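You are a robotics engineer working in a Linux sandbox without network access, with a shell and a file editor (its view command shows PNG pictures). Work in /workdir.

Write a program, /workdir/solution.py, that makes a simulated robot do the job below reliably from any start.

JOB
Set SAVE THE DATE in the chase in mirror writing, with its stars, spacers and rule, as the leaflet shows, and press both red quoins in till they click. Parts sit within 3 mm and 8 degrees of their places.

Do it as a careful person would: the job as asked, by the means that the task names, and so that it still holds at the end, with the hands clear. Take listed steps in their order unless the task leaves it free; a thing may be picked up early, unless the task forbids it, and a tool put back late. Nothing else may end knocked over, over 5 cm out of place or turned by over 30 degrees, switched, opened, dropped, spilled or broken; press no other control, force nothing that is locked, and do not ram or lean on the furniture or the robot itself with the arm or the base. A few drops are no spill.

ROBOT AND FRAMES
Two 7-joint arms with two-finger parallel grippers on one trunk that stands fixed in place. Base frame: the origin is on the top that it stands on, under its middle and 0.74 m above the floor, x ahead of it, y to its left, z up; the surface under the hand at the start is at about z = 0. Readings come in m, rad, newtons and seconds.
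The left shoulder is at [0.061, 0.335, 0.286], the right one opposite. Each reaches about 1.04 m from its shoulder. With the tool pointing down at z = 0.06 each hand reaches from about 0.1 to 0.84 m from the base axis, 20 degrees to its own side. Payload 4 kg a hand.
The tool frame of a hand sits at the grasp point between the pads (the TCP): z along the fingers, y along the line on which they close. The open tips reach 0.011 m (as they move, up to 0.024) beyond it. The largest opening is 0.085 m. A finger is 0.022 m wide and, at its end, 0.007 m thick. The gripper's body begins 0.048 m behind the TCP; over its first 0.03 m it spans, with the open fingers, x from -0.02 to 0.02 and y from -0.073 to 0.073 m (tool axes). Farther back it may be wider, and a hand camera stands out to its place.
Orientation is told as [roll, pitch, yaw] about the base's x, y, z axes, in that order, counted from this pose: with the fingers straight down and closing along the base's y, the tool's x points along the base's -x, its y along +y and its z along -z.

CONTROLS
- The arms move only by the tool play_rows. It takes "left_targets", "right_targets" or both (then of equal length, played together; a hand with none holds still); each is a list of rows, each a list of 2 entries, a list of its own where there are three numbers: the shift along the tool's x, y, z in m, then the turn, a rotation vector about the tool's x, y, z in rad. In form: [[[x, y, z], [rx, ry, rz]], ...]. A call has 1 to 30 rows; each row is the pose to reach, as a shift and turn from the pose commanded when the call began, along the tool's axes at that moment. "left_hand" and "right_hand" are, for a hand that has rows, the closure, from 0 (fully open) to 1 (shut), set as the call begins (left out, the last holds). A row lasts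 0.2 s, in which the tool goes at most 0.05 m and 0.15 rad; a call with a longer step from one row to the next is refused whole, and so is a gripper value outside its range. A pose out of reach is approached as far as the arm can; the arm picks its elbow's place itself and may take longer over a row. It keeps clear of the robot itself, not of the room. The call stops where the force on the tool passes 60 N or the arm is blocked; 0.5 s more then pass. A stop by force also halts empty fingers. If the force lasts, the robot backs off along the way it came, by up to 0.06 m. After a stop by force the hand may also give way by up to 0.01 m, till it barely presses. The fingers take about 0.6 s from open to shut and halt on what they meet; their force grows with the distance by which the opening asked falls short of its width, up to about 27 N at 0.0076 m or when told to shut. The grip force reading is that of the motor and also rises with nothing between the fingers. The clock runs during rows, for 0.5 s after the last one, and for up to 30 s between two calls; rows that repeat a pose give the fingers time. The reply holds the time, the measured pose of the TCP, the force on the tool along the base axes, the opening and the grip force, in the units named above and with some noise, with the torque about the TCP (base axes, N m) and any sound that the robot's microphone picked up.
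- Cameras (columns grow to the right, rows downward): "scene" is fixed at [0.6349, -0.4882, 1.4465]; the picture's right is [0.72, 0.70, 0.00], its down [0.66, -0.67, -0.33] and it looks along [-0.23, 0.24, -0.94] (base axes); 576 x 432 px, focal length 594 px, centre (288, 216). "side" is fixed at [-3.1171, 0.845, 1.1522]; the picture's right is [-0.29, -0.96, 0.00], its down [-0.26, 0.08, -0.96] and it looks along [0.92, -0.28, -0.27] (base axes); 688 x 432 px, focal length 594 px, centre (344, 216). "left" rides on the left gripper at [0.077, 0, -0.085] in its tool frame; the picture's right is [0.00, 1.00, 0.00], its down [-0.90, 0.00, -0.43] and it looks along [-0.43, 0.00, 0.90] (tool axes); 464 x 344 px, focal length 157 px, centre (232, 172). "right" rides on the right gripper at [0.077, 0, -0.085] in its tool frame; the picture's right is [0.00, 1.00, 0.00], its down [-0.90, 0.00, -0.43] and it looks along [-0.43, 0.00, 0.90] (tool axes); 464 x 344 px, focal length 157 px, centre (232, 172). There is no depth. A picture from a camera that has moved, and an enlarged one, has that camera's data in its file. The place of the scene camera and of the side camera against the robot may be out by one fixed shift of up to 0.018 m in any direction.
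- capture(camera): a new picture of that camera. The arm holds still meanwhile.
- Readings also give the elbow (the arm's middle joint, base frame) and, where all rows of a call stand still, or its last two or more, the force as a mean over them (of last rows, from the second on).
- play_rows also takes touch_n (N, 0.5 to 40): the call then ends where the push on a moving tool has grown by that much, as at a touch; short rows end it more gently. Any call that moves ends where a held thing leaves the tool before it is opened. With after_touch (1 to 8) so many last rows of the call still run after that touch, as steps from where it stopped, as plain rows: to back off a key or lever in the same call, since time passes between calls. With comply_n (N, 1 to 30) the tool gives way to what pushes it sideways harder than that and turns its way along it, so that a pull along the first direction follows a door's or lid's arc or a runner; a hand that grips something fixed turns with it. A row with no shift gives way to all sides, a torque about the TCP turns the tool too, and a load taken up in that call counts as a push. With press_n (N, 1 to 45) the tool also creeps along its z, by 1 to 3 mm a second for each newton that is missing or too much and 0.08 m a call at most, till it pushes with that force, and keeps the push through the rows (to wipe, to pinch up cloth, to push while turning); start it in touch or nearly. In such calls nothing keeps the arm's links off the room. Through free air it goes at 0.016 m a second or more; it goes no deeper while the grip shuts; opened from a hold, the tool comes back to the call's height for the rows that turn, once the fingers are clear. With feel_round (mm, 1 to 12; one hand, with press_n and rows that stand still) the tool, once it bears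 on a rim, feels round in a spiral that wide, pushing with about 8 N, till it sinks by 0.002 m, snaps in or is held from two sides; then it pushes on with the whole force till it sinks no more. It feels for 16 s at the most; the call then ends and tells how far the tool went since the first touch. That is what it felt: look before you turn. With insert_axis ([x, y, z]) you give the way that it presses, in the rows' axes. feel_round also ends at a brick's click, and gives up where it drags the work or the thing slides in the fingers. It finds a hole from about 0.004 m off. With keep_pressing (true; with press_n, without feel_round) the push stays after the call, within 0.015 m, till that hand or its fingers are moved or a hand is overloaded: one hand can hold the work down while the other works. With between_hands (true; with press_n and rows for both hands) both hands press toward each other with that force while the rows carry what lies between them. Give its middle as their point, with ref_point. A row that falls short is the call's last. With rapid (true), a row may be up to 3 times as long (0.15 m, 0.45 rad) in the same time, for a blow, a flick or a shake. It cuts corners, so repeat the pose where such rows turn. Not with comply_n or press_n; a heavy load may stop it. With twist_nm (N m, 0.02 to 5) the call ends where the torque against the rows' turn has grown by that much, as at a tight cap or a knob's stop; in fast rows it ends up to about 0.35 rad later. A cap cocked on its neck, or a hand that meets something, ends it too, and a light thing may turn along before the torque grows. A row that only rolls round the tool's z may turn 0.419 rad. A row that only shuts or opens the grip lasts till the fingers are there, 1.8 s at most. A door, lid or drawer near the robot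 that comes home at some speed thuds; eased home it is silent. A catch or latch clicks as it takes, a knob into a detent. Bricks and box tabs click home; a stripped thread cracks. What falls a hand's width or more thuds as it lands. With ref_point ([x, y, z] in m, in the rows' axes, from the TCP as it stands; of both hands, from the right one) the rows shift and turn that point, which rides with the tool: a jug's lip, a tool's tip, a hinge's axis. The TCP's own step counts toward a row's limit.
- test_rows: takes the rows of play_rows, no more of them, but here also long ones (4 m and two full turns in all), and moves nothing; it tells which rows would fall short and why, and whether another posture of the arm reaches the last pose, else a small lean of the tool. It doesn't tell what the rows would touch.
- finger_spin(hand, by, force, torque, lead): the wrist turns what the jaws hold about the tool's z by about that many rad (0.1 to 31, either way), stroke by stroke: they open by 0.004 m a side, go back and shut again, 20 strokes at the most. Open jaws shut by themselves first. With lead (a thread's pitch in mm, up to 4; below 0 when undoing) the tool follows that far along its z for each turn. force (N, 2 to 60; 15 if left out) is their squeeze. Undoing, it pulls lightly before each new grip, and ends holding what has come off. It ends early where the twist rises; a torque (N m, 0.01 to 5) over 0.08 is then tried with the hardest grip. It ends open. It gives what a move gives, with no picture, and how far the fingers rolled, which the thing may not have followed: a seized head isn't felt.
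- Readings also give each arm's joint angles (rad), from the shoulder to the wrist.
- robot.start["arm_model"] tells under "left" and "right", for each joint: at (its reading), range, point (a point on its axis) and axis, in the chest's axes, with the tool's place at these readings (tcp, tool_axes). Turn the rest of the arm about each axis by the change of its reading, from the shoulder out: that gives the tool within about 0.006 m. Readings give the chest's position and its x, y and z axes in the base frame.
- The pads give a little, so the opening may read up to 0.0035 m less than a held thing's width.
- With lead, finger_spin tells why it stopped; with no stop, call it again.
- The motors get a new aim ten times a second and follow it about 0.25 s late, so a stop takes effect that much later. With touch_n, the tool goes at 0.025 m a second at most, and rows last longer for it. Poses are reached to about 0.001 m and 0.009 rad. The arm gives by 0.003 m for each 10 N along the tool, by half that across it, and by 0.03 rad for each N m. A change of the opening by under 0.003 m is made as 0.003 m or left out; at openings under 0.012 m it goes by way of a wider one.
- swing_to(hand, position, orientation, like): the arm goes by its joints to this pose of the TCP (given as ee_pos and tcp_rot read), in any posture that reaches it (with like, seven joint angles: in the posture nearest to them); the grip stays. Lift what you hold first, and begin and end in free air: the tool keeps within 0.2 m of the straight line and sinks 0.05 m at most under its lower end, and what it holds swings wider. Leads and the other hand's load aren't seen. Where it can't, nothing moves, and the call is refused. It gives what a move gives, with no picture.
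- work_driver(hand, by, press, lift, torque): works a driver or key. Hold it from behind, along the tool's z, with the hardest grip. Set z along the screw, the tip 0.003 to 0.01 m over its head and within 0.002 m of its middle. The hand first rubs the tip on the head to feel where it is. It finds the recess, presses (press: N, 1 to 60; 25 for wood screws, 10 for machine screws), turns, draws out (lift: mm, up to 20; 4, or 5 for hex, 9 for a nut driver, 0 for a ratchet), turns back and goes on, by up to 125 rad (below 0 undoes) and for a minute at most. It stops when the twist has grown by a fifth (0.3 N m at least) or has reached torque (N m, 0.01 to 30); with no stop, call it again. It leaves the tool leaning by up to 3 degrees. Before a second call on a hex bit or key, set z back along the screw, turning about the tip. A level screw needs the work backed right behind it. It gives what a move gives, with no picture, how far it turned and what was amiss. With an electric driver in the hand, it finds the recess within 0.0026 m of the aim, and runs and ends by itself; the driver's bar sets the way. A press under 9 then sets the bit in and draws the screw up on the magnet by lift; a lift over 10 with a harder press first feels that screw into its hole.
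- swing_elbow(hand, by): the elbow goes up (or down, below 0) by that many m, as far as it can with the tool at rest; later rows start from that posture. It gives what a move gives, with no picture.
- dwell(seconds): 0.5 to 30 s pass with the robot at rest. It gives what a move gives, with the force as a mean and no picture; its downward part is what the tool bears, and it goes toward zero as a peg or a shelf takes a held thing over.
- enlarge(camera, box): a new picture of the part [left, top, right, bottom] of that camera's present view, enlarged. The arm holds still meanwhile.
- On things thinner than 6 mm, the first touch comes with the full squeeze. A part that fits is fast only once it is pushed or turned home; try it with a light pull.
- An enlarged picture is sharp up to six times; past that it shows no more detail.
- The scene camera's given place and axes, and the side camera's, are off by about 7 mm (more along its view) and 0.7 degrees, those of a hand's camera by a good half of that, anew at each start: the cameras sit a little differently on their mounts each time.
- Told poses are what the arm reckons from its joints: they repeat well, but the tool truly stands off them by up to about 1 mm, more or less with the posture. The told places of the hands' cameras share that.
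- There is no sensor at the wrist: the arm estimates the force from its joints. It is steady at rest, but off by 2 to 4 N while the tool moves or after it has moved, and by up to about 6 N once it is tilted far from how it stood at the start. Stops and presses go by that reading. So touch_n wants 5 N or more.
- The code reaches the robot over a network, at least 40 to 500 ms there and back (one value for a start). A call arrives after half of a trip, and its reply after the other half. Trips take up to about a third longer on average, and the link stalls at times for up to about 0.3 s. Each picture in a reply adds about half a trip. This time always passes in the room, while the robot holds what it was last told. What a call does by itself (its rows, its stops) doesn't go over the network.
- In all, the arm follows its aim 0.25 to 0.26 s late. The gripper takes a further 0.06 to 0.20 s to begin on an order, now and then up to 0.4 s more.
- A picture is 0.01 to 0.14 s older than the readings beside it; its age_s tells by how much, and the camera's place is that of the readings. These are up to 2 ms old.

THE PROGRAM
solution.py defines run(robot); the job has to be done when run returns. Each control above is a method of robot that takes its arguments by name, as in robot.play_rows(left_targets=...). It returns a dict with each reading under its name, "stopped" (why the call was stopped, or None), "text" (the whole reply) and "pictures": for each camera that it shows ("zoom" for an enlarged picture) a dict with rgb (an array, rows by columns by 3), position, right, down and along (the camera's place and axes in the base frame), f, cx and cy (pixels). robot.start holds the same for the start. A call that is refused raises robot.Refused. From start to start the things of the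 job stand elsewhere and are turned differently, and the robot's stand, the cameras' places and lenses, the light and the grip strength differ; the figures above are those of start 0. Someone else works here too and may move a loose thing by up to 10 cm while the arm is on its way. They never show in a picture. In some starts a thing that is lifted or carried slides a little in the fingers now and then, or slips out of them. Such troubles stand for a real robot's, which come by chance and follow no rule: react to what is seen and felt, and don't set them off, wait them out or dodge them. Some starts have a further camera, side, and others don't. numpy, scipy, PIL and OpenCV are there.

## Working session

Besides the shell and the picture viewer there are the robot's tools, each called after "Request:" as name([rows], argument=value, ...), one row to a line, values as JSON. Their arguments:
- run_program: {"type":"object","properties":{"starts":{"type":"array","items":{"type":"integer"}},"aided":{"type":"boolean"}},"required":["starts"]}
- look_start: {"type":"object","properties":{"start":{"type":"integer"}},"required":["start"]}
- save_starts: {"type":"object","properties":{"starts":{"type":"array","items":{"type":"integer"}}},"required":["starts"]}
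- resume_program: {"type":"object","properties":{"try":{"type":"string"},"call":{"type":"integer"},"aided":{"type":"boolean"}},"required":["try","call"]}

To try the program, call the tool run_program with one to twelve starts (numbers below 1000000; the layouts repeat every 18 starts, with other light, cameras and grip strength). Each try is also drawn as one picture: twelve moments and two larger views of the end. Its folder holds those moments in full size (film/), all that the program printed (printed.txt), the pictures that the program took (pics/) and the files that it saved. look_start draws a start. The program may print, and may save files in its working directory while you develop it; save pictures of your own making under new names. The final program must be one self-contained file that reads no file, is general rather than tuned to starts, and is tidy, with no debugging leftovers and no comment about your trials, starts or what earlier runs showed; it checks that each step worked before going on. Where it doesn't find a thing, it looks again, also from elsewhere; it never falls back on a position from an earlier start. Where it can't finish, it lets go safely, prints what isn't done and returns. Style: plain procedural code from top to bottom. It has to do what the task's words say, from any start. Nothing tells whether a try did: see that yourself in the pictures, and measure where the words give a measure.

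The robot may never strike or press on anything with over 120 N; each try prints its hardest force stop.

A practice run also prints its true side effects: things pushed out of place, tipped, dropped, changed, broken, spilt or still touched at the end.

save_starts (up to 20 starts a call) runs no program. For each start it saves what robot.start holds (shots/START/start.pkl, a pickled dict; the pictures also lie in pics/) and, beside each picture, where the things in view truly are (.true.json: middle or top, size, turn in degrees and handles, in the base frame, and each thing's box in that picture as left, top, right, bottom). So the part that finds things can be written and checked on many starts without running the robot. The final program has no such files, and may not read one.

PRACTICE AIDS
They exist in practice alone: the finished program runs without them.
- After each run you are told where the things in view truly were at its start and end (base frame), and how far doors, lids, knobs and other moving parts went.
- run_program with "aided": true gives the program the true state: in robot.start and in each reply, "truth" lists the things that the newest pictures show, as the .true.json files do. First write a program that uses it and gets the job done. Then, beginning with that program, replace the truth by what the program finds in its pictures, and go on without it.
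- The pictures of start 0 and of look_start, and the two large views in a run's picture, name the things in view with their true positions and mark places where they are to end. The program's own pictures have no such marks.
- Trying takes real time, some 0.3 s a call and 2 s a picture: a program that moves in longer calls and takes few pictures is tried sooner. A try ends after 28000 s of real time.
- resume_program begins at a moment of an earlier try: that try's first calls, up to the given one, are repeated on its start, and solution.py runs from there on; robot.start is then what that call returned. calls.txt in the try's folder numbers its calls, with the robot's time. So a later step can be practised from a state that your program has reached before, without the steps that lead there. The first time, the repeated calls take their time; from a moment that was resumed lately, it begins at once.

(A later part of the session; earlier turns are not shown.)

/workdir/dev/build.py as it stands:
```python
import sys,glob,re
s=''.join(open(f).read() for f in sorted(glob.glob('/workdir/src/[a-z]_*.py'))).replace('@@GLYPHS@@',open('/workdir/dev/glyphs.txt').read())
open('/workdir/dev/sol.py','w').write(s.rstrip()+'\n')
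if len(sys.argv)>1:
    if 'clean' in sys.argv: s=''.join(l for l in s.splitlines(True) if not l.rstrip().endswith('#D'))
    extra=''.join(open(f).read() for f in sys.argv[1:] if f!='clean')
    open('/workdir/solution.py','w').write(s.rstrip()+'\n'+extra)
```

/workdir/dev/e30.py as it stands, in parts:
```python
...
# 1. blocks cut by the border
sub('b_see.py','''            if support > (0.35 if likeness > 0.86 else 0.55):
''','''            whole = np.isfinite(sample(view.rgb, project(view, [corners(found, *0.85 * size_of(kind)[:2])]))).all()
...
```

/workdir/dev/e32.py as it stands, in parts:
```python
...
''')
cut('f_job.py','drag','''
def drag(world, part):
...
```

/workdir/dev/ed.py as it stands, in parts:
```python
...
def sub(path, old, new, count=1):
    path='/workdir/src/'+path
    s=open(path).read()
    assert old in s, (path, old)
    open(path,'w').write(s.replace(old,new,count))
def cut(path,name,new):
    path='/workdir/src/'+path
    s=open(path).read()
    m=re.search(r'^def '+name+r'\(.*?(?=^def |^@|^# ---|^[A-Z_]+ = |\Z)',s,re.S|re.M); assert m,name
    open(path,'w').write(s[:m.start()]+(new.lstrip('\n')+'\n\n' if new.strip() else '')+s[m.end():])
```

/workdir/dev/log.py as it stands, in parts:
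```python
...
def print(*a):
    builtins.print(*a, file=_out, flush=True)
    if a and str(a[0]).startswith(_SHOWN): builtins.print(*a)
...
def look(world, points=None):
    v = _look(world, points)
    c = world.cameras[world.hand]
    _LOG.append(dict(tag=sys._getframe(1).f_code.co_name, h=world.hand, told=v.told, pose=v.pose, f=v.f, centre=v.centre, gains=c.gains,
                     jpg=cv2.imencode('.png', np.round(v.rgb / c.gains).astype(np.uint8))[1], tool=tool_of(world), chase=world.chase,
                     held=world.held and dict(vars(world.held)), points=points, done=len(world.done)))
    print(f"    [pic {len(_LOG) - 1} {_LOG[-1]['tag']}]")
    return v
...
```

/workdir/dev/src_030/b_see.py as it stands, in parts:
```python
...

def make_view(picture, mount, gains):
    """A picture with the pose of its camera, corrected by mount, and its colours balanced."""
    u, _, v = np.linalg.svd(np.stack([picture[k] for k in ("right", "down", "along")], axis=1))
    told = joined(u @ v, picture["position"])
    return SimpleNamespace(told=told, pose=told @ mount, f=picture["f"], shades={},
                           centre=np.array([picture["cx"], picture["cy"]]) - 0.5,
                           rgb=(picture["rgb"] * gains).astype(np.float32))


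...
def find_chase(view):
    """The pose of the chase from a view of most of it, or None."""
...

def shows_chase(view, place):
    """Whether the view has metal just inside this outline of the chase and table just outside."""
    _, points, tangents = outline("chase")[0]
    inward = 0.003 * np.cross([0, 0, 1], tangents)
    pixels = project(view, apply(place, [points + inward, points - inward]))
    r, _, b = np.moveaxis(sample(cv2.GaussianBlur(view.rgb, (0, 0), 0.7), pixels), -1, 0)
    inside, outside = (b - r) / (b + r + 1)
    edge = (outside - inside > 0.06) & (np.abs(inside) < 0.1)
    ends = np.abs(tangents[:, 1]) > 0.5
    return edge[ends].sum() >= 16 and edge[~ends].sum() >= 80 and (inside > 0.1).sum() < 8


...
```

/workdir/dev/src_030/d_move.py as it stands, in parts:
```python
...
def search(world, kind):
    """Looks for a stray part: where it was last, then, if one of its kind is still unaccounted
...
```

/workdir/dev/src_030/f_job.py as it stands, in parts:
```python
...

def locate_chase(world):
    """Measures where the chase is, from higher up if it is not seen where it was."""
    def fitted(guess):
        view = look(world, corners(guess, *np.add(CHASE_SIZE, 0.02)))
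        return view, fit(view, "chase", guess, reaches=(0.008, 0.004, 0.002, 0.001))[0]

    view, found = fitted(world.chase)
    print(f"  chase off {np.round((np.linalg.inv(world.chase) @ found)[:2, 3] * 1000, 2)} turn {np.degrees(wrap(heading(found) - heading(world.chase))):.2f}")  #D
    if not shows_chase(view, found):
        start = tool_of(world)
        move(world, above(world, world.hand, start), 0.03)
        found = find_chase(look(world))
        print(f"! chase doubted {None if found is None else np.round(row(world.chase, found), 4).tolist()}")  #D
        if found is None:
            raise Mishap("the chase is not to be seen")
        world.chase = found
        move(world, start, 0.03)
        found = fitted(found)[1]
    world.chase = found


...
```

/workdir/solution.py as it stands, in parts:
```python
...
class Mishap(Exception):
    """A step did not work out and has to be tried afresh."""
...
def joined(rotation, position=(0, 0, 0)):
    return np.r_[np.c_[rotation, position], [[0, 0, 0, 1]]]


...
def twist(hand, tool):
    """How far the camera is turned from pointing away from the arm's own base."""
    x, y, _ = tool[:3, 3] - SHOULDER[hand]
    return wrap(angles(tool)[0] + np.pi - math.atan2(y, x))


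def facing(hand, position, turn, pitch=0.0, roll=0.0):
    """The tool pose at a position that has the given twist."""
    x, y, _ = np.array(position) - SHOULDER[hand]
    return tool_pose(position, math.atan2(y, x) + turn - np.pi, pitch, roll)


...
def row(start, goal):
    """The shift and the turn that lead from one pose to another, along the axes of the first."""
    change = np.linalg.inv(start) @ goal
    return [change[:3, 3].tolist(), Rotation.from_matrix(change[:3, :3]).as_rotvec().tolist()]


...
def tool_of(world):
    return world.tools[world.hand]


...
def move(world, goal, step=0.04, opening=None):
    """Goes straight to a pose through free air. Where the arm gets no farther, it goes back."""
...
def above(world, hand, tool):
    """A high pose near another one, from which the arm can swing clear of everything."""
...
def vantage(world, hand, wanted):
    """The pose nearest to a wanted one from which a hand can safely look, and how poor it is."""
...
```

```bash
cd /workdir && python3 - <<'EOF'
import sys; sys.path.insert(0,'dev')
from ed import sub,cut
cut('b_see.py','make_view','''
def balanced(rgb, gains):
    """The colours times their gains. One that is burnt out counts as no darker than the others."""
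    colours = rgb * gains
    burnt = np.clip((rgb - 240.0) / 10, 0, 1)
    return (colours + burnt * (colours.max(axis=2, keepdims=True) - colours)).astype(np.float32)


def make_view(picture, mount, gains):
    """A picture with the pose of its camera, corrected by mount, and its colours balanced."""
    u, _, v = np.linalg.svd(np.stack([picture[k] for k in ("right", "down", "along")], axis=1))
    told = joined(u @ v, picture["position"])
    return SimpleNamespace(told=told, pose=told @ mount, f=picture["f"], shades={},
                           centre=np.array([picture["cx"], picture["cy"]]) - 0.5,
                           rgb=balanced(picture["rgb"], gains))
''')
sub('f_job.py','''def locate_chase(world):''','''def overlook_chase(world):
    """Finds the chase from high over where it was, or else from nearer the middle of the table."""
    hand, start = world.hand, tool_of(world)
    over = facing(hand, (*world.chase[:2, 3], 0.3), np.clip(twist(hand, start), -2.4, 2.4))
    for high in (vantage(world, hand, over)[1], above(world, hand, start)):
        move(world, high, 0.03)
        found = find_chase(look(world))
        print(f"! chase doubted from {hand} {np.round(high[:3, 3], 2)} {None if found is None else np.round(row(world.chase, found), 4).tolist()}")  #D
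        if found is not None:
            world.chase = found
            move(world, start, 0.03)
            return
    raise Mishap("the chase is not to be seen")


def locate_chase(world):''')
sub('f_job.py','''        start = tool_of(world)
        move(world, above(world, world.hand, start), 0.03)
        found = find_chase(look(world))
        print(f"! chase doubted {None if found is None else np.round(row(world.chase, found), 4).tolist()}")  #D
        if found is None:
            raise Mishap("the chase is not to be seen")
        world.chase = found
        move(world, start, 0.03)
        found = fitted(found)[1]
''','''        overlook_chase(world)
        found = fitted(world.chase)[1]
''')
open('dev/x_doubt.py','w').write('''

def shows_chase(view, place):
    return False
''')
EOF
diff dev/src_030/b_see.py src/b_see.py | head -30; cat dev/log.py | head -40; python3 dev/build.py dev/x_doubt.py && python3 -c "import ast;ast.parse(open('/workdir/solution.py').read())" && tail -5 solution.py
```

```text
2a3,9
> def balanced(rgb, gains):
>     """The colours times their gains. One that is burnt out counts as no darker than the others."""
>     colours = rgb * gains
>     burnt = np.clip((rgb - 240.0) / 10, 0, 1)
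>     return (colours + burnt * (colours.max(axis=2, keepdims=True) - colours)).astype(np.float32)
> 
> 
9c16
<                            rgb=(picture["rgb"] * gains).astype(np.float32))
---
>                            rgb=balanced(picture["rgb"], gains))


import pickle, sys, time, traceback, builtins
_LOG, _SHOWN = [], ('!', 'Not done', 'END')
_out = open('log.txt', 'w')
def print(*a):
    builtins.print(*a, file=_out, flush=True)
    if a and str(a[0]).startswith(_SHOWN): builtins.print(*a)
_look, _run = look, run
def look(world, points=None):
    v = _look(world, points)
    c = world.cameras[world.hand]
    _LOG.append(dict(tag=sys._getframe(1).f_code.co_name, h=world.hand, told=v.told, pose=v.pose, f=v.f, centre=v.centre, gains=c.gains,
                     jpg=cv2.imencode('.png', np.round(v.rgb / c.gains).astype(np.uint8))[1], tool=tool_of(world), chase=world.chase,
                     held=world.held and dict(vars(world.held)), points=points, done=len(world.done)))
    print(f"    [pic {len(_LOG) - 1} {_LOG[-1]['tag']}]")
    return v
def run(robot):
    t = time.time()
    try:
        _run(robot)
    except Exception:
        print('!', traceback.format_exc()[-900:])
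    pickle.dump(_LOG, open('log.pkl', 'wb'))
    print('END real', round(time.time() - t), 'pictures', len(_LOG))
        print(f"Not done: the {place.kind} at {np.round(place.pose[:2, 3], 3)} in the chase")


def shows_chase(view, place):
    return False
```

```bash
cd /workdir && sed -i 's|np.round(v.rgb / c.gains).astype(np.uint8)|np.round(v.rgb / c.gains).clip(0, 255).astype(np.uint8)|' dev/log.py && cat >> dev/x_doubt.py <<'EOF'
EOF
cat > dev/x_quiet.py <<'EOF'
_SHOWN = ('! mishap', 'Not done', 'END', '! Trace')
EOF
python3 dev/build.py dev/x_doubt.py dev/log.py dev/x_quiet.py
```

```text
(no output)
```

Request:
run_program(starts=[90,77,84,88])

```text
start 90: the program ran to its end; ended at 709 s after 429 calls; force stops 0; side effects: none; picture: runs/031_start90/film.png
truly, at the start (base frame, m): type chase middle [0.281, -0.154, 0.009], turned -132.0 degrees; letter s block middle [0.435, -0.353, 0.017], turned -58.0 degrees; letter a block middle [0.087, 0.081, 0.017], turned -38.0 degrees; letter v block middle [0.222, 0.133, 0.017], turned -48.0 degrees; letter e block middle [0.181, 0.174, 0.017], turned -44.0 degrees; spacer block middle [0.348, -0.34, 0.015], turned -48.0 degrees; letter t block middle [0.466, -0.402, 0.017], turned -63.0 degrees; letter h block middle [0.498, -0.451, 0.017], turned -57.0 degrees; letter e block middle [0.522, -0.366, 0.017], turned -58.0 degrees; spacer block middle [0.175, 0.087, 0.015], turned -46.0 degrees; star block middle [0.093, 0.169, 0.017], turned -40.0 degrees; letter d block middle [0.459, -0.269, 0.017], turned -66.0 degrees; letter a block middle [0.134, 0.128, 0.017], turned -51.0 degrees; letter t block middle [0.442, -0.486, 0.017], turned -51.0 degrees; letter e block middle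 [0.169, -0.001, 0.017], turned -51.0 degrees; star block middle [0.404, -0.304, 0.017], turned -49.0 degrees
truly, at the end (base frame, m): type chase middle [0.281, -0.154, 0.009], turned -132.0 degrees; letter s block middle [0.257, -0.243, 0.02], turned -132.0 degrees; letter a block middle [0.27, -0.228, 0.02], turned -132.0 degrees; letter v block middle [0.286, -0.212, 0.02], turned -132.0 degrees; letter e block middle [0.266, -0.109, 0.02], turned -132.0 degrees; spacer block middle [0.293, -0.079, 0.018], turned 48.0 degrees; letter t block middle [0.324, -0.169, 0.02], turned -132.0 degrees; letter h block middle [0.339, -0.152, 0.02], turned -132.0 degrees; letter e block middle [0.354, -0.136, 0.02], turned -132.0 degrees; spacer block middle [0.195, -0.187, 0.018], turned 48.0 degrees; star block middle [0.28, -0.093, 0.02], turned -132.0 degrees; letter d block middle [0.223, -0.156, 0.02], turned -132.0 degrees; letter a block middle [0.238, -0.14, 0.02], turned -132.0 degrees; letter t block middle [0.252, -0.124, 0.02], turned -132.0 degrees; letter e block middle [0.3, -0.196, 0.02], turned -132.0 degrees; star block middle [0.208, -0.172, 0.02], turned -132.0 degrees
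END real 1019 pictures 131

start 77: the program ran to its end; ended at 661 s after 420 calls; force stops 0; side effects: none; picture: runs/031_start77/film.png
truly, at the start (base frame, m): type chase middle [0.269, 0.174, 0.009], turned -169.0 degrees; letter s block middle [0.243, -0.087, 0.017], turned -101.0 degrees; letter a block middle [0.31, 0.466, 0.017], turned -78.0 degrees; letter v block middle [0.446, 0.418, 0.017], turned -88.0 degrees; letter e block middle [0.442, 0.476, 0.017], turned -85.0 degrees; spacer block middle [0.188, -0.018, 0.015], turned -91.0 degrees; letter t block middle [0.233, -0.144, 0.017], turned -106.0 degrees; letter h block middle [0.222, -0.201, 0.017], turned -100.0 degrees; letter e block middle [0.297, -0.156, 0.017], turned -101.0 degrees; spacer block middle [0.381, 0.413, 0.015], turned -87.0 degrees; star block middle [0.372, 0.529, 0.017], turned -81.0 degrees; letter d block middle [0.318, -0.042, 0.017], turned -109.0 degrees; letter a block middle [0.376, 0.471, 0.017], turned -91.0 degrees; letter t block middle [0.157, -0.189, 0.017], turned -94.0 degrees; letter e block middle [0.319, 0.35, 0.017], turned -92.0 degrees; star block middle [0.253, -0.03, 0.017], turned -92.0 degrees
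truly, at the end (base frame, m): type chase middle [0.269, 0.174, 0.009], turned -169.0 degrees; letter s block middle [0.197, 0.118, 0.02], turned -169.0 degrees; letter a block middle [0.216, 0.121, 0.02], turned -169.0 degrees; letter v block middle [0.239, 0.126, 0.02], turned -169.0 degrees; letter e block middle [0.285, 0.22, 0.02], turned -169.0 degrees; spacer block middle [0.181, 0.2, 0.018], turned -169.0 degrees; letter t block middle [0.295, 0.137, 0.02], turned -169.0 degrees; letter h block middle [0.317, 0.141, 0.02], turned -169.0 degrees; letter e block middle [0.339, 0.145, 0.02], turned -169.0 degrees; spacer block middle [0.277, 0.133, 0.018], turned -169.0 degrees; star block middle [0.305, 0.224, 0.02], turned -169.0 degrees; letter d block middle [0.222, 0.208, 0.02], turned -169.0 degrees; letter a block middle [0.243, 0.212, 0.02], turned -169.0 degrees; letter t block middle [0.265, 0.216, 0.02], turned -169.0 degrees; letter e block middle [0.26, 0.13, 0.02], turned -169.0 degrees; star block middle [0.2, 0.203, 0.02], turned -169.0 degrees
END real 972 pictures 131

start 84: the program ran to its end; ended at 879 s after 440 calls; force stops 0; side effects: none; picture: runs/031_start84/film.png
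truly, at the start (base frame, m): type chase middle [0.328, 0.023, 0.009], turned -97.0 degrees; letter s block middle [0.275, -0.23, 0.017], turned -78.0 degrees; letter a block middle [0.216, 0.342, 0.017], turned -72.0 degrees; letter v block middle [0.356, 0.31, 0.017], turned -82.0 degrees; letter e block middle [0.345, 0.367, 0.017], turned -78.0 degrees; spacer block middle [0.198, -0.187, 0.015], turned -69.0 degrees; letter t block middle [0.287, -0.287, 0.017], turned -84.0 degrees; letter h block middle [0.3, -0.343, 0.017], turned -77.0 degrees; letter e block middle [0.352, -0.273, 0.017], turned -79.0 degrees; spacer block middle [0.291, 0.298, 0.015], turned -80.0 degrees; star block middle [0.269, 0.412, 0.017], turned -74.0 degrees; letter d block middle [0.327, -0.159, 0.017], turned -86.0 degrees; letter a block middle [0.28, 0.355, 0.017], turned -85.0 degrees; letter t block middle [0.235, -0.357, 0.017], turned -71.0 degrees; letter e block middle [0.238, 0.228, 0.017], turned -85.0 degrees; star block middle [0.263, -0.173, 0.017], turned -69.0 degrees
truly, at the end (base frame, m): type chase middle [0.328, 0.023, 0.009], turned -97.0 degrees; letter s block middle [0.36, -0.063, 0.02], turned -97.0 degrees; letter a block middle [0.362, -0.044, 0.02], turned -97.0 degrees; letter v block middle [0.365, -0.021, 0.02], turned -97.0 degrees; letter e block middle [0.368, 0.0, 0.02], turned -97.0 degrees; spacer block middle [0.37, 0.018, 0.018], turned -97.0 degrees; letter t block middle [0.372, 0.036, 0.02], turned -97.0 degrees; letter h block middle [0.375, 0.058, 0.02], turned -97.0 degrees; letter e block middle [0.377, 0.08, 0.02], turned -97.0 degrees; spacer block middle [0.277, -0.053, 0.018], turned 83.0 degrees; star block middle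 [0.292, 0.072, 0.02], turned -96.0 degrees; letter d block middle [0.281, -0.012, 0.02], turned -97.0 degrees; letter a block middle [0.284, 0.009, 0.02], turned -97.0 degrees; letter t block middle [0.286, 0.031, 0.02], turned -97.0 degrees; letter e block middle [0.289, 0.051, 0.02], turned -96.0 degrees; star block middle [0.279, -0.034, 0.02], turned -97.0 degrees
! mishap at 443.1: the star is not where it was
END real 1181 pictures 137

start 88: the program ran to its end; ended at 918 s after 558 calls; force stops 0; side effects: none; picture: runs/031_start88/film.png
truly, at the start (base frame, m): type chase middle [0.294, -0.024, 0.009], turned -1.0 degrees; letter s block middle [0.304, -0.306, 0.017], turned -72.0 degrees; letter a block middle [0.275, 0.308, 0.017], turned -86.0 degrees; letter v block middle [0.404, 0.244, 0.017], turned -95.0 degrees; letter e block middle [0.407, 0.301, 0.017], turned -92.0 degrees; spacer block middle [0.223, -0.271, 0.015], turned -63.0 degrees; letter t block middle [0.322, -0.361, 0.017], turned -78.0 degrees; letter h block middle [0.34, -0.416, 0.017], turned -71.0 degrees; letter e block middle [0.385, -0.34, 0.017], turned -73.0 degrees; spacer block middle [0.338, 0.247, 0.015], turned -94.0 degrees; star block middle [0.344, 0.363, 0.017], turned -88.0 degrees; letter d block middle [0.348, -0.23, 0.017], turned -80.0 degrees; letter a block middle [0.341, 0.305, 0.017], turned -99.0 degrees; letter t block middle [0.277, -0.436, 0.017], turned -65.0 degrees; letter e block middle [0.269, 0.192, 0.017], turned -99.0 degrees; star block middle [0.285, -0.251, 0.017], turned -63.0 degrees
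truly, at the end (base frame, m): type chase middle [0.294, -0.024, 0.009], turned -1.0 degrees; letter s block middle [0.376, 0.017, 0.02], turned -1.0 degrees; letter a block middle [0.312, -0.067, 0.02], turned -1.0 degrees; letter v block middle [0.334, 0.017, 0.02], turned -1.0 degrees; letter e block middle [0.313, 0.017, 0.02], turned -1.0 degrees; spacer block middle [0.229, -0.065, 0.018], turned -1.0 degrees; letter t block middle [0.276, 0.019, 0.02], turned -1.0 degrees; letter h block middle [0.254, 0.018, 0.02], turned -1.0 degrees; letter e block middle [0.232, 0.019, 0.02], turned -1.0 degrees; spacer block middle [0.295, 0.018, 0.018], turned -1.0 degrees; star block middle [0.356, -0.067, 0.02], turned -1.0 degrees; letter d block middle [0.334, -0.066, 0.02], turned -1.0 degrees; letter a block middle [0.357, 0.017, 0.02], turned -1.0 degrees; letter t block middle [0.29, -0.066, 0.02], turned -1.0 degrees; letter e block middle [0.27, -0.066, 0.02], turned -1.0 degrees; star block middle [0.249, -0.065, 0.02], turned -1.0 degrees
! mishap at 112.2: the A has slipped out of the fingers
END real 1319 pictures 172
```

```bash
cd /workdir && for s in 90 77 84 88; do echo $s $(grep -c "chase doubted" runs/031_start$s/log.txt) none $(grep "chase doubted" runs/031_start$s/log.txt | grep -c None) short $(grep -c "^  short" runs/031_start$s/log.txt); done; grep -h "chase doubted" runs/031_start*/log.txt | grep None | cut -c1-120; python3 - <<'EOF'
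import re,glob,numpy as np
e=[]
for f in glob.glob('/workdir/runs/031_start*/log.txt'):
    for l in open(f):
        m=re.search(r'chase doubted.*(\[\[.*\]\])',l)
        if m: e.append(np.abs(np.array(eval(m.group(1)))).max(axis=1))
print(len(e),np.max(e,axis=0),np.median(e,axis=0))
EOF
cat dev/truth.py | head -20; cat dev/ends2.py
```

```text
90 19 none 0 short 0
77 19 none 0 short 0
84 19 none 0 short 0
88 19 none 0 short 0
76 [0.0048 0.0268] [0.0012 0.0033]
"true end poses (mm, degrees) against the places; order: chase S A V E spacer T H E spacer star D A T E star"
import sys; sys.path.insert(0,'dev')
from sol import *
K="S A V E spacer T H E spacer star D A T E star".split()
def check(name,chase,xy,turns):
    c=pose((chase[0]/1e3,chase[1]/1e3,0),np.radians(chase[2])); P=forme(); pts=np.array(xy.split(),float).reshape(-1,2)/1e3
    best=[min((math.dist((c@p.pose)[:2,3],q),k) for k,p in enumerate(P) if p.kind==kind) for kind,q in zip(K,pts)]
    print(name,'worst %.1f mm'%(1e3*max(b[0] for b in best)),'distinct places',len({b[1] for b in best}),'worst turn',turns)
check(73,(327,-40,-169),"254 -96 301 -1 295 -88 317 -85 239 -13 352 -77 374 -73 395 -69 382 13 363 9 279 -5 273 -92 322 3 342 6 258 -9",1)
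check(74,(274,22,-173),"198 -30 250 62 240 -24 261 -22 279 -20 297 -17 319 -14 341 -12 187 53 313 69 228 59 217 -27 271 65 292 67 206 56",0)
check(75,(303,65,-90),"345 -17 261 47 345 25 345 47 345 65 345 83 345 105 345 127 261 -17 261 110 261 25 345 2 261 68 261 89 261 3",0)
check(76,(311,-33,-55),"393 -75 287 -73 368 -41 263 -38 240 -5 335 6 322 24 309 42 345 -9 312 -108 300 -90 381 -60 274 -55 355 -24 251 -21",1)
check(77,(269,174,-169),"197 118 243 212 239 126 285 220 181 200 295 136 317 141 339 145 277 133 305 224 222 208 216 121 265 216 260 130 200 204",0)
check(78,(352,82,-89),"395 1 310 63 395 43 394 65 312 0 311 85 394 123 393 145 394 83 310 126 311 41 395 20 394 101 310 105 311 19",1)
check(79,(234,15,-105),"253 -75 188 8 263 -35 269 -14 172 -53 280 21 285 42 291 63 274 3 206 69 182 -13 258 -57 194 29 200 48 177 -34",1)
check(80,(284,2,-82),"337 -73 245 -22 331 -31 328 -10 325 8 323 26 319 48 316 70 254 -85 236 40 248 -44 334 -54 241 -1 239 19 252 -66",0)
check(82,(332,-22,-89),"376 -103 375 -84 375 -61 375 -39 290 42 374 -3 374 19 373 41 375 -22 291 -85 291 -63 290 -41 291 -19 290 1 290 22",0)
check(83,(377,-39,-78),"435 -110 431 -92 426 -69 330 -25 322 14 414 -13 409 9 404 30 353 -128 349 -109 344 -88 340 -66 335 -45 422 -48 326 -4",0)
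check(84,(328,23,-97),"360 -63 363 -44 365 -21 367 0 370 18 372 36 374 58 377 80 277 -53 291 72 282 -12 284 9 287 31 289 51 279 -34",1)
check(85,(319,-39,-106),"337 -129 273 -45 349 -88 354 -67 256 -106 364 -33 370 -11 376 10 359 -50 291 16 268 -66 343 -110 279 -24 285 -5 262 -87",0)
"last pictures of clean tries"
import sys,glob,cv2,os,numpy as np
sys.path.insert(0,'/workdir/dev')
from vw import montage
ims=[]
for d in sorted(glob.glob(f'/workdir/runs/{sys.argv[1]}_*')):
    ps=sorted(glob.glob(d+'/pics/*.png'),key=lambda p:int(os.path.basename(p).split('_')[0]))
    n=sum(l.split()[-1] in('enlarge','capture') for l in open(d+'/calls.txt'))
    print(d.split('/')[-1],'saved',len(ps),'taken',n,'printed',repr(open(d+'/printed.txt').read()))
    for p in ps[-2:]:
        m=cv2.resize(cv2.imread(p),(464,344),interpolation=cv2.INTER_AREA)
        cv2.putText(m,d.split('/')[-1]+' '+os.path.basename(p),(3,14),0,0.5,(0,255,0),1); ims.append(m)
montage(ims,4,sys.argv[2])
```

```bash
cd /workdir && python3 dev/build.py clean && md5sum solution.py && grep -c '#D' solution.py; awk 'length>120' solution.py | wc -l; diff dev/solution_81510744.py solution.py | grep -c '^[<>]'; python3 -m pyflakes solution.py 2>&1 | head -3; grep -n "open(\|pickle\|truth\|import os" solution.py
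```

```text
d3a89795d78c4dc8f63b39833aa8f431  solution.py
0
0
33
python3.13: No module named pyflakes
```

Request:
run_program(starts=[91,92,93,94,95,96,97,98,126])

```text
start 91: the program ran to its end; ended at 632 s after 380 calls; force stops 0; side effects: none; picture: runs/032_start91/film.png
truly, at the start (base frame, m): type chase middle [0.327, -0.04, 0.009], turned -169.0 degrees; letter s block middle [0.404, -0.248, 0.017], turned -90.0 degrees; letter a block middle [0.26, 0.252, 0.017], turned -68.0 degrees; letter v block middle [0.402, 0.229, 0.017], turned -78.0 degrees; letter e block middle [0.387, 0.285, 0.017], turned -74.0 degrees; spacer block middle [0.337, -0.191, 0.015], turned -80.0 degrees; letter t block middle [0.404, -0.306, 0.017], turned -95.0 degrees; letter h block middle [0.405, -0.364, 0.017], turned -89.0 degrees; letter e block middle [0.47, -0.305, 0.017], turned -90.0 degrees; spacer block middle [0.338, 0.213, 0.015], turned -76.0 degrees; star block middle [0.309, 0.325, 0.017], turned -71.0 degrees; letter d block middle [0.469, -0.189, 0.017], turned -98.0 degrees; letter a block middle [0.323, 0.269, 0.017], turned -81.0 degrees; letter t block middle [0.339, -0.365, 0.017], turned -83.0 degrees; letter e block middle [0.289, 0.14, 0.017], turned -82.0 degrees; star block middle [0.403, -0.19, 0.017], turned -81.0 degrees
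truly, at the end (base frame, m): type chase middle [0.327, -0.04, 0.009], turned -169.0 degrees; letter s block middle [0.254, -0.096, 0.02], turned -169.0 degrees; letter a block middle [0.301, -0.002, 0.02], turned -169.0 degrees; letter v block middle [0.295, -0.089, 0.02], turned -169.0 degrees; letter e block middle [0.342, 0.006, 0.02], turned -169.0 degrees; spacer block middle [0.239, -0.014, 0.018], turned -169.0 degrees; letter t block middle [0.352, -0.078, 0.02], turned -170.0 degrees; letter h block middle [0.374, -0.074, 0.02], turned -170.0 degrees; letter e block middle [0.396, -0.07, 0.02], turned -170.0 degrees; spacer block middle [0.382, 0.014, 0.018], turned 11.0 degrees; star block middle [0.363, 0.01, 0.02], turned -169.0 degrees; letter d block middle [0.279, -0.005, 0.02], turned -169.0 degrees; letter a block middle [0.273, -0.093, 0.02], turned -169.0 degrees; letter t block middle [0.322, 0.002, 0.02], turned -169.0 degrees; letter e block middle [0.317, -0.085, 0.02], turned -170.0 degrees; star block middle [0.258, -0.01, 0.02], turned -169.0 degrees

start 92: the program ran to its end; ended at 759 s after 353 calls; force stops 0; side effects: none; picture: runs/032_start92/film.png
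truly, at the start (base frame, m): type chase middle [0.274, 0.022, 0.009], turned -173.0 degrees; letter s block middle [0.316, -0.221, 0.017], turned -72.0 degrees; letter a block middle [0.239, 0.39, 0.017], turned -107.0 degrees; letter v block middle [0.335, 0.282, 0.017], turned -117.0 degrees; letter e block middle [0.359, 0.335, 0.017], turned -114.0 degrees; spacer block middle [0.235, -0.188, 0.015], turned -62.0 degrees; letter t block middle [0.334, -0.276, 0.017], turned -77.0 degrees; letter h block middle [0.353, -0.331, 0.017], turned -71.0 degrees; letter e block middle [0.397, -0.255, 0.017], turned -72.0 degrees; spacer block middle [0.275, 0.31, 0.015], turned -116.0 degrees; star block middle [0.323, 0.415, 0.017], turned -110.0 degrees; letter d block middle [0.36, -0.145, 0.017], turned -80.0 degrees; letter a block middle [0.299, 0.362, 0.017], turned -120.0 degrees; letter t block middle [0.29, -0.352, 0.017], turned -65.0 degrees; letter e block middle [0.19, 0.284, 0.017], turned -121.0 degrees; star block middle [0.297, -0.166, 0.017], turned -63.0 degrees
truly, at the end (base frame, m): type chase middle [0.274, 0.022, 0.009], turned -173.0 degrees; letter s block middle [0.198, -0.029, 0.02], turned -173.0 degrees; letter a block middle [0.25, 0.061, 0.02], turned -173.0 degrees; letter v block middle [0.24, -0.024, 0.02], turned -173.0 degrees; letter e block middle [0.261, -0.021, 0.02], turned -173.0 degrees; spacer block middle [0.279, -0.019, 0.018], turned 7.0 degrees; letter t block middle [0.297, -0.017, 0.02], turned -173.0 degrees; letter h block middle [0.319, -0.014, 0.02], turned -174.0 degrees; letter e block middle [0.341, -0.012, 0.02], turned -173.0 degrees; spacer block middle [0.187, 0.054, 0.018], turned 7.0 degrees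; star block middle [0.313, 0.069, 0.02], turned -173.0 degrees; letter d block middle [0.228, 0.059, 0.02], turned -173.0 degrees; letter a block middle [0.217, -0.028, 0.02], turned -173.0 degrees; letter t block middle [0.271, 0.065, 0.02], turned -173.0 degrees; letter e block middle [0.291, 0.067, 0.02], turned -173.0 degrees; star block middle [0.206, 0.056, 0.02], turned -173.0 degrees

start 93: the program ran to its end; ended at 662 s after 389 calls; force stops 0; side effects: none; picture: runs/032_start93/film.png
truly, at the start (base frame, m): type chase middle [0.303, 0.065, 0.009], turned -90.0 degrees; letter s block middle [0.349, -0.208, 0.017], turned -89.0 degrees; letter a block middle [0.207, 0.382, 0.017], turned -66.0 degrees; letter v block middle [0.35, 0.364, 0.017], turned -76.0 degrees; letter e block middle [0.334, 0.42, 0.017], turned -73.0 degrees; spacer block middle [0.281, -0.152, 0.015], turned -80.0 degrees; letter t block middle [0.35, -0.266, 0.017], turned -95.0 degrees; letter h block middle [0.352, -0.324, 0.017], turned -88.0 degrees; letter e block middle [0.416, -0.264, 0.017], turned -89.0 degrees; spacer block middle [0.287, 0.345, 0.015], turned -75.0 degrees; star block middle [0.254, 0.457, 0.017], turned -69.0 degrees; letter d block middle [0.413, -0.148, 0.017], turned -97.0 degrees; letter a block middle [0.271, 0.401, 0.017], turned -79.0 degrees; letter t block middle [0.286, -0.326, 0.017], turned -82.0 degrees; letter e block middle [0.24, 0.271, 0.017], turned -80.0 degrees; star block middle [0.347, -0.15, 0.017], turned -80.0 degrees
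truly, at the end (base frame, m): type chase middle [0.303, 0.065, 0.009], turned -90.0 degrees; letter s block middle [0.345, -0.017, 0.02], turned -90.0 degrees; letter a block middle [0.261, 0.046, 0.02], turned -90.0 degrees; letter v block middle [0.345, 0.025, 0.02], turned -90.0 degrees; letter e block middle [0.345, 0.047, 0.02], turned -90.0 degrees; spacer block middle [0.345, 0.065, 0.018], turned -90.0 degrees; letter t block middle [0.345, 0.083, 0.02], turned -90.0 degrees; letter h block middle [0.345, 0.105, 0.02], turned -90.0 degrees; letter e block middle [0.345, 0.127, 0.02], turned -90.0 degrees; spacer block middle [0.261, -0.017, 0.018], turned -90.0 degrees; star block middle [0.261, 0.11, 0.02], turned -90.0 degrees; letter d block middle [0.261, 0.024, 0.02], turned -90.0 degrees; letter a block middle [0.345, 0.002, 0.02], turned -90.0 degrees; letter t block middle [0.261, 0.068, 0.02], turned -90.0 degrees; letter e block middle [0.261, 0.088, 0.02], turned -90.0 degrees; star block middle [0.261, 0.003, 0.02], turned -90.0 degrees

start 94: the program ran to its end; ended at 607 s after 370 calls; force stops 0; side effects: none; picture: runs/032_start94/film.png
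truly, at the start (base frame, m): type chase middle [0.311, -0.033, 0.009], turned -55.0 degrees; letter s block middle [0.301, -0.291, 0.017], turned -81.0 degrees; letter a block middle [0.312, 0.316, 0.017], turned -95.0 degrees; letter v block middle [0.429, 0.23, 0.017], turned -105.0 degrees; letter e block middle [0.441, 0.287, 0.017], turned -102.0 degrees; spacer block middle [0.226, -0.244, 0.015], turned -72.0 degrees; letter t block middle [0.31, -0.348, 0.017], turned -87.0 degrees; letter h block middle [0.319, -0.405, 0.017], turned -80.0 degrees; letter e block middle [0.375, -0.337, 0.017], turned -82.0 degrees; spacer block middle [0.364, 0.245, 0.015], turned -104.0 degrees; star block middle [0.39, 0.358, 0.017], turned -98.0 degrees; letter d block middle [0.356, -0.223, 0.017], turned -89.0 degrees; letter a block middle [0.377, 0.301, 0.017], turned -108.0 degrees; letter t block middle [0.254, -0.416, 0.017], turned -74.0 degrees; letter e block middle [0.287, 0.202, 0.017], turned -109.0 degrees; star block middle [0.291, -0.233, 0.017], turned -72.0 degrees
truly, at the end (base frame, m): type chase middle [0.311, -0.033, 0.009], turned -55.0 degrees; letter s block middle [0.392, -0.076, 0.02], turned -55.0 degrees; letter a block middle [0.381, -0.06, 0.02], turned -55.0 degrees; letter v block middle [0.368, -0.041, 0.02], turned -55.0 degrees; letter e block middle [0.263, -0.038, 0.02], turned -55.0 degrees; spacer block middle [0.24, -0.005, 0.018], turned -54.0 degrees; letter t block middle [0.335, 0.006, 0.02], turned -55.0 degrees; letter h block middle [0.322, 0.024, 0.02], turned -55.0 degrees; letter e block middle [0.309, 0.042, 0.02], turned -55.0 degrees; spacer block middle [0.346, -0.009, 0.018], turned -55.0 degrees; star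 block middle [0.313, -0.108, 0.02], turned -55.0 degrees; letter d block middle [0.3, -0.09, 0.02], turned -55.0 degrees; letter a block middle [0.287, -0.072, 0.02], turned -55.0 degrees; letter t block middle [0.275, -0.054, 0.02], turned -55.0 degrees; letter e block middle [0.356, -0.024, 0.02], turned -55.0 degrees; star block middle [0.251, -0.021, 0.02], turned -55.0 degrees

start 95: the program ran to its end; ended at 799 s after 459 calls; force stops 0; side effects: none; picture: runs/032_start95/film.png
truly, at the start (base frame, m): type chase middle [0.269, 0.174, 0.009], turned -169.0 degrees; letter s block middle [0.243, -0.087, 0.017], turned -101.0 degrees; letter a block middle [0.31, 0.466, 0.017], turned -78.0 degrees; letter v block middle [0.446, 0.418, 0.017], turned -88.0 degrees; letter e block middle [0.442, 0.476, 0.017], turned -85.0 degrees; letter t block middle [0.233, -0.144, 0.017], turned -106.0 degrees; letter h block middle [0.222, -0.201, 0.017], turned -100.0 degrees; letter e block middle [0.297, -0.156, 0.017], turned -101.0 degrees; spacer block middle [0.381, 0.413, 0.015], turned -87.0 degrees; star block middle [0.372, 0.529, 0.017], turned -81.0 degrees; letter d block middle [0.318, -0.042, 0.017], turned -109.0 degrees; letter a block middle [0.376, 0.471, 0.017], turned -91.0 degrees; letter t block middle [0.157, -0.189, 0.017], turned -94.0 degrees; letter e block middle [0.319, 0.35, 0.017], turned -92.0 degrees; star block middle [0.253, -0.03, 0.017], turned -92.0 degrees; spacer block middle [0.315, 0.408, 0.015], turned -91.0 degrees
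truly, at the end (base frame, m): type chase middle [0.269, 0.174, 0.009], turned -169.0 degrees; letter s block middle [0.197, 0.118, 0.02], turned -169.0 degrees; letter a block middle [0.243, 0.212, 0.02], turned -169.0 degrees; letter v block middle [0.239, 0.125, 0.02], turned -169.0 degrees; letter e block middle [0.26, 0.13, 0.02], turned -169.0 degrees; spacer block middle [0.277, 0.133, 0.018], turned 11.0 degrees; letter t block middle [0.295, 0.137, 0.02], turned -169.0 degrees; letter h block middle [0.317, 0.141, 0.02], turned -169.0 degrees; letter e block middle [0.338, 0.145, 0.02], turned -169.0 degrees; spacer block middle [0.181, 0.2, 0.018], turned -169.0 degrees; star block middle [0.305, 0.224, 0.02], turned -169.0 degrees; letter d block middle [0.222, 0.208, 0.02], turned -169.0 degrees; letter a block middle [0.216, 0.121, 0.02], turned -169.0 degrees; letter t block middle [0.265, 0.217, 0.02], turned -169.0 degrees; letter e block middle [0.285, 0.22, 0.02], turned -169.0 degrees; star block middle [0.2, 0.204, 0.02], turned -169.0 degrees

start 96: the program ran to its end; ended at 699 s after 377 calls; force stops 0; side effects: none; picture: runs/032_start96/film.png
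truly, at the start (base frame, m): type chase middle [0.352, 0.082, 0.009], turned -89.0 degrees; letter s block middle [0.406, -0.172, 0.017], turned -98.0 degrees; letter a block middle [0.277, 0.389, 0.017], turned -72.0 degrees; letter v block middle [0.417, 0.356, 0.017], turned -82.0 degrees; letter e block middle [0.407, 0.413, 0.017], turned -78.0 degrees; spacer block middle [0.348, -0.105, 0.015], turned -89.0 degrees; letter t block middle [0.398, -0.229, 0.017], turned -104.0 degrees; letter h block middle [0.39, -0.286, 0.017], turned -97.0 degrees; letter e block middle [0.463, -0.238, 0.017], turned -99.0 degrees; spacer block middle [0.353, 0.344, 0.015], turned -80.0 degrees; star block middle [0.331, 0.458, 0.017], turned -74.0 degrees; letter d block middle [0.479, -0.123, 0.017], turned -106.0 degrees; letter a block middle [0.342, 0.401, 0.017], turned -85.0 degrees; letter t block middle [0.324, -0.277, 0.017], turned -91.0 degrees; letter e block middle [0.299, 0.275, 0.017], turned -86.0 degrees; star block middle [0.413, -0.114, 0.017], turned -90.0 degrees
truly, at the end (base frame, m): type chase middle [0.352, 0.082, 0.009], turned -89.0 degrees; letter s block middle [0.396, 0.001, 0.02], turned -89.0 degrees; letter a block middle [0.311, 0.063, 0.02], turned -89.0 degrees; letter v block middle [0.395, 0.043, 0.02], turned -89.0 degrees; letter e block middle [0.395, 0.065, 0.02], turned -89.0 degrees; spacer block middle [0.312, 0.0, 0.018], turned -89.0 degrees; letter t block middle [0.394, 0.101, 0.02], turned -89.0 degrees; letter h block middle [0.394, 0.123, 0.02], turned -89.0 degrees; letter e block middle [0.393, 0.145, 0.02], turned -89.0 degrees; spacer block middle [0.395, 0.082, 0.018], turned -89.0 degrees; star block middle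 [0.309, 0.126, 0.02], turned -89.0 degrees; letter d block middle [0.311, 0.041, 0.02], turned -89.0 degrees; letter a block middle [0.395, 0.02, 0.02], turned -89.0 degrees; letter t block middle [0.31, 0.085, 0.02], turned -89.0 degrees; letter e block middle [0.31, 0.105, 0.02], turned -89.0 degrees; star block middle [0.311, 0.019, 0.02], turned -89.0 degrees

start 97: the program ran to its end; ended at 596 s after 338 calls; force stops 0; side effects: none; picture: runs/032_start97/film.png
truly, at the start (base frame, m): type chase middle [0.234, 0.015, 0.009], turned -105.0 degrees; letter s block middle [0.315, -0.252, 0.017], turned -93.0 degrees; letter a block middle [0.267, 0.316, 0.017], turned -81.0 degrees; letter v block middle [0.401, 0.262, 0.017], turned -91.0 degrees; letter e block middle [0.399, 0.32, 0.017], turned -87.0 degrees; spacer block middle [0.252, -0.191, 0.015], turned -84.0 degrees; letter t block middle [0.313, -0.31, 0.017], turned -99.0 degrees; letter h block middle [0.31, -0.368, 0.017], turned -92.0 degrees; letter e block middle [0.378, -0.313, 0.017], turned -94.0 degrees; spacer block middle [0.335, 0.26, 0.015], turned -89.0 degrees; star block middle [0.332, 0.376, 0.017], turned -83.0 degrees; letter d block middle [0.384, -0.198, 0.017], turned -101.0 degrees; letter a block middle [0.333, 0.318, 0.017], turned -94.0 degrees; letter t block middle [0.244, -0.365, 0.017], turned -86.0 degrees; letter e block middle [0.271, 0.2, 0.017], turned -95.0 degrees; star block middle [0.318, -0.194, 0.017], turned -85.0 degrees
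truly, at the end (base frame, m): type chase middle [0.234, 0.015, 0.009], turned -105.0 degrees; letter s block middle [0.253, -0.076, 0.02], turned -105.0 degrees; letter a block middle [0.189, 0.008, 0.02], turned -105.0 degrees; letter v block middle [0.264, -0.035, 0.02], turned -105.0 degrees; letter e block middle [0.27, -0.014, 0.02], turned -105.0 degrees; spacer block middle [0.171, -0.053, 0.018], turned -105.0 degrees; letter t block middle [0.279, 0.021, 0.02], turned -105.0 degrees; letter h block middle [0.285, 0.042, 0.02], turned -106.0 degrees; letter e block middle [0.291, 0.063, 0.02], turned -106.0 degrees; spacer block middle [0.274, 0.003, 0.018], turned -105.0 degrees; star block middle [0.205, 0.069, 0.02], turned -105.0 degrees; letter d block middle [0.183, -0.013, 0.02], turned -105.0 degrees; letter a block middle [0.258, -0.057, 0.02], turned -105.0 degrees; letter t block middle [0.195, 0.029, 0.02], turned -105.0 degrees; letter e block middle [0.199, 0.049, 0.02], turned -105.0 degrees; star block middle [0.177, -0.034, 0.02], turned -105.0 degrees

start 98: the program ran to its end; ended at 702 s after 366 calls; force stops 0; side effects: none; picture: runs/032_start98/film.png
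truly, at the start (base frame, m): type chase middle [0.284, 0.002, 0.009], turned -82.0 degrees; letter s block middle [0.254, -0.248, 0.017], turned -83.0 degrees; letter a block middle [0.215, 0.342, 0.017], turned -93.0 degrees; letter v block middle [0.334, 0.261, 0.017], turned -103.0 degrees; letter e block middle [0.345, 0.318, 0.017], turned -99.0 degrees; letter t block middle [0.261, -0.305, 0.017], turned -88.0 degrees; letter h block middle [0.269, -0.363, 0.017], turned -82.0 degrees; letter e block middle [0.327, -0.297, 0.017], turned -83.0 degrees; spacer block middle [0.27, 0.273, 0.015], turned -101.0 degrees; star block middle [0.29, 0.387, 0.017], turned -96.0 degrees; letter d block middle [0.311, -0.182, 0.017], turned -91.0 degrees; letter a block middle [0.28, 0.33, 0.017], turned -106.0 degrees; letter e block middle [0.194, 0.228, 0.017], turned -107.0 degrees; star block middle [0.246, -0.19, 0.017], turned -74.0 degrees; spacer block middle [0.205, 0.285, 0.015], turned -106.0 degrees; double rule middle [0.485, 0.315, 0.012], turned -88.0 degrees
truly, at the end (base frame, m): type chase middle [0.284, 0.002, 0.009], turned -82.0 degrees; letter s block middle [0.337, -0.073, 0.02], turned -82.0 degrees; letter a block middle [0.245, -0.022, 0.02], turned -82.0 degrees; letter v block middle [0.331, -0.031, 0.02], turned -82.0 degrees; letter e block middle [0.328, -0.01, 0.02], turned -82.0 degrees; spacer block middle [0.325, 0.008, 0.018], turned -82.0 degrees; letter t block middle [0.322, 0.026, 0.02], turned -82.0 degrees; letter h block middle [0.32, 0.048, 0.02], turned -82.0 degrees; letter e block middle [0.316, 0.07, 0.02], turned -82.0 degrees; spacer block middle [0.254, -0.085, 0.018], turned -82.0 degrees; star block middle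 [0.252, -0.066, 0.02], turned -82.0 degrees; letter d block middle [0.248, -0.044, 0.02], turned -82.0 degrees; letter a block middle [0.334, -0.054, 0.02], turned -82.0 degrees; letter t block middle [0.242, -0.001, 0.02], turned -82.0 degrees; letter e block middle [0.239, 0.019, 0.02], turned -82.0 degrees; star block middle [0.236, 0.04, 0.02], turned -82.0 degrees

start 126: the program ran to its end; ended at 703 s after 384 calls; force stops 0; side effects: none; picture: runs/032_start126/film.png
truly, at the start (base frame, m): type chase middle [0.281, -0.154, 0.009], turned -132.0 degrees; letter s block middle [0.435, -0.353, 0.017], turned -58.0 degrees; letter a block middle [0.087, 0.081, 0.017], turned -38.0 degrees; letter v block middle [0.222, 0.133, 0.017], turned -48.0 degrees; spacer block middle [0.348, -0.34, 0.015], turned -48.0 degrees; letter t block middle [0.466, -0.402, 0.017], turned -63.0 degrees; letter h block middle [0.498, -0.451, 0.017], turned -57.0 degrees; letter e block middle [0.522, -0.366, 0.017], turned -58.0 degrees; letter d block middle [0.459, -0.269, 0.017], turned -66.0 degrees; letter a block middle [0.134, 0.128, 0.017], turned -51.0 degrees; letter t block middle [0.442, -0.486, 0.017], turned -51.0 degrees; star block middle [0.404, -0.304, 0.017], turned -49.0 degrees; double rule middle [0.413, -0.01, 0.012], turned -23.0 degrees; spring quoin middle [0.411, -0.437, 0.015], turned -57.0 degrees; type leaflet middle [0.577, 0.056, 0.133], turned -46.0 degrees; letter r block middle [0.491, -0.317, 0.017], turned -49.0 degrees
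truly, at the end (base frame, m): type chase middle [0.281, -0.154, 0.009], turned -132.0 degrees; letter s block middle [0.257, -0.243, 0.02], turned -132.0 degrees; letter a block middle [0.27, -0.229, 0.02], turned -132.0 degrees; letter v block middle [0.286, -0.212, 0.02], turned -132.0 degrees; letter e block middle [0.266, -0.109, 0.02], turned -132.0 degrees; spacer block middle [0.293, -0.078, 0.018], turned 48.0 degrees; letter t block middle [0.324, -0.169, 0.02], turned -132.0 degrees; letter h block middle [0.339, -0.152, 0.02], turned -132.0 degrees; letter e block middle [0.354, -0.136, 0.02], turned -132.0 degrees; spacer block middle [0.195, -0.187, 0.018], turned 48.0 degrees; star block middle [0.28, -0.093, 0.02], turned -132.0 degrees; letter d block middle [0.223, -0.156, 0.02], turned -132.0 degrees; letter a block middle [0.238, -0.14, 0.02], turned -132.0 degrees; letter t block middle [0.252, -0.124, 0.02], turned -132.0 degrees; letter e block middle [0.3, -0.196, 0.02], turned -132.0 degrees; star block middle [0.208, -0.172, 0.02], turned -132.0 degrees
```

```bash
cd /workdir && python3 dev/ends2.py 032 v/e032.png
```

```text
032_start126 saved 109 taken 105 printed ''
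032_start91 saved 109 taken 105 printed ''
032_start92 saved 97 taken 93 printed ''
032_start93 saved 109 taken 105 printed ''
032_start94 saved 102 taken 98 printed ''
032_start95 saved 122 taken 118 printed ''
032_start96 saved 109 taken 105 printed ''
032_start97 saved 96 taken 92 printed ''
032_start98 saved 97 taken 93 printed ''
```

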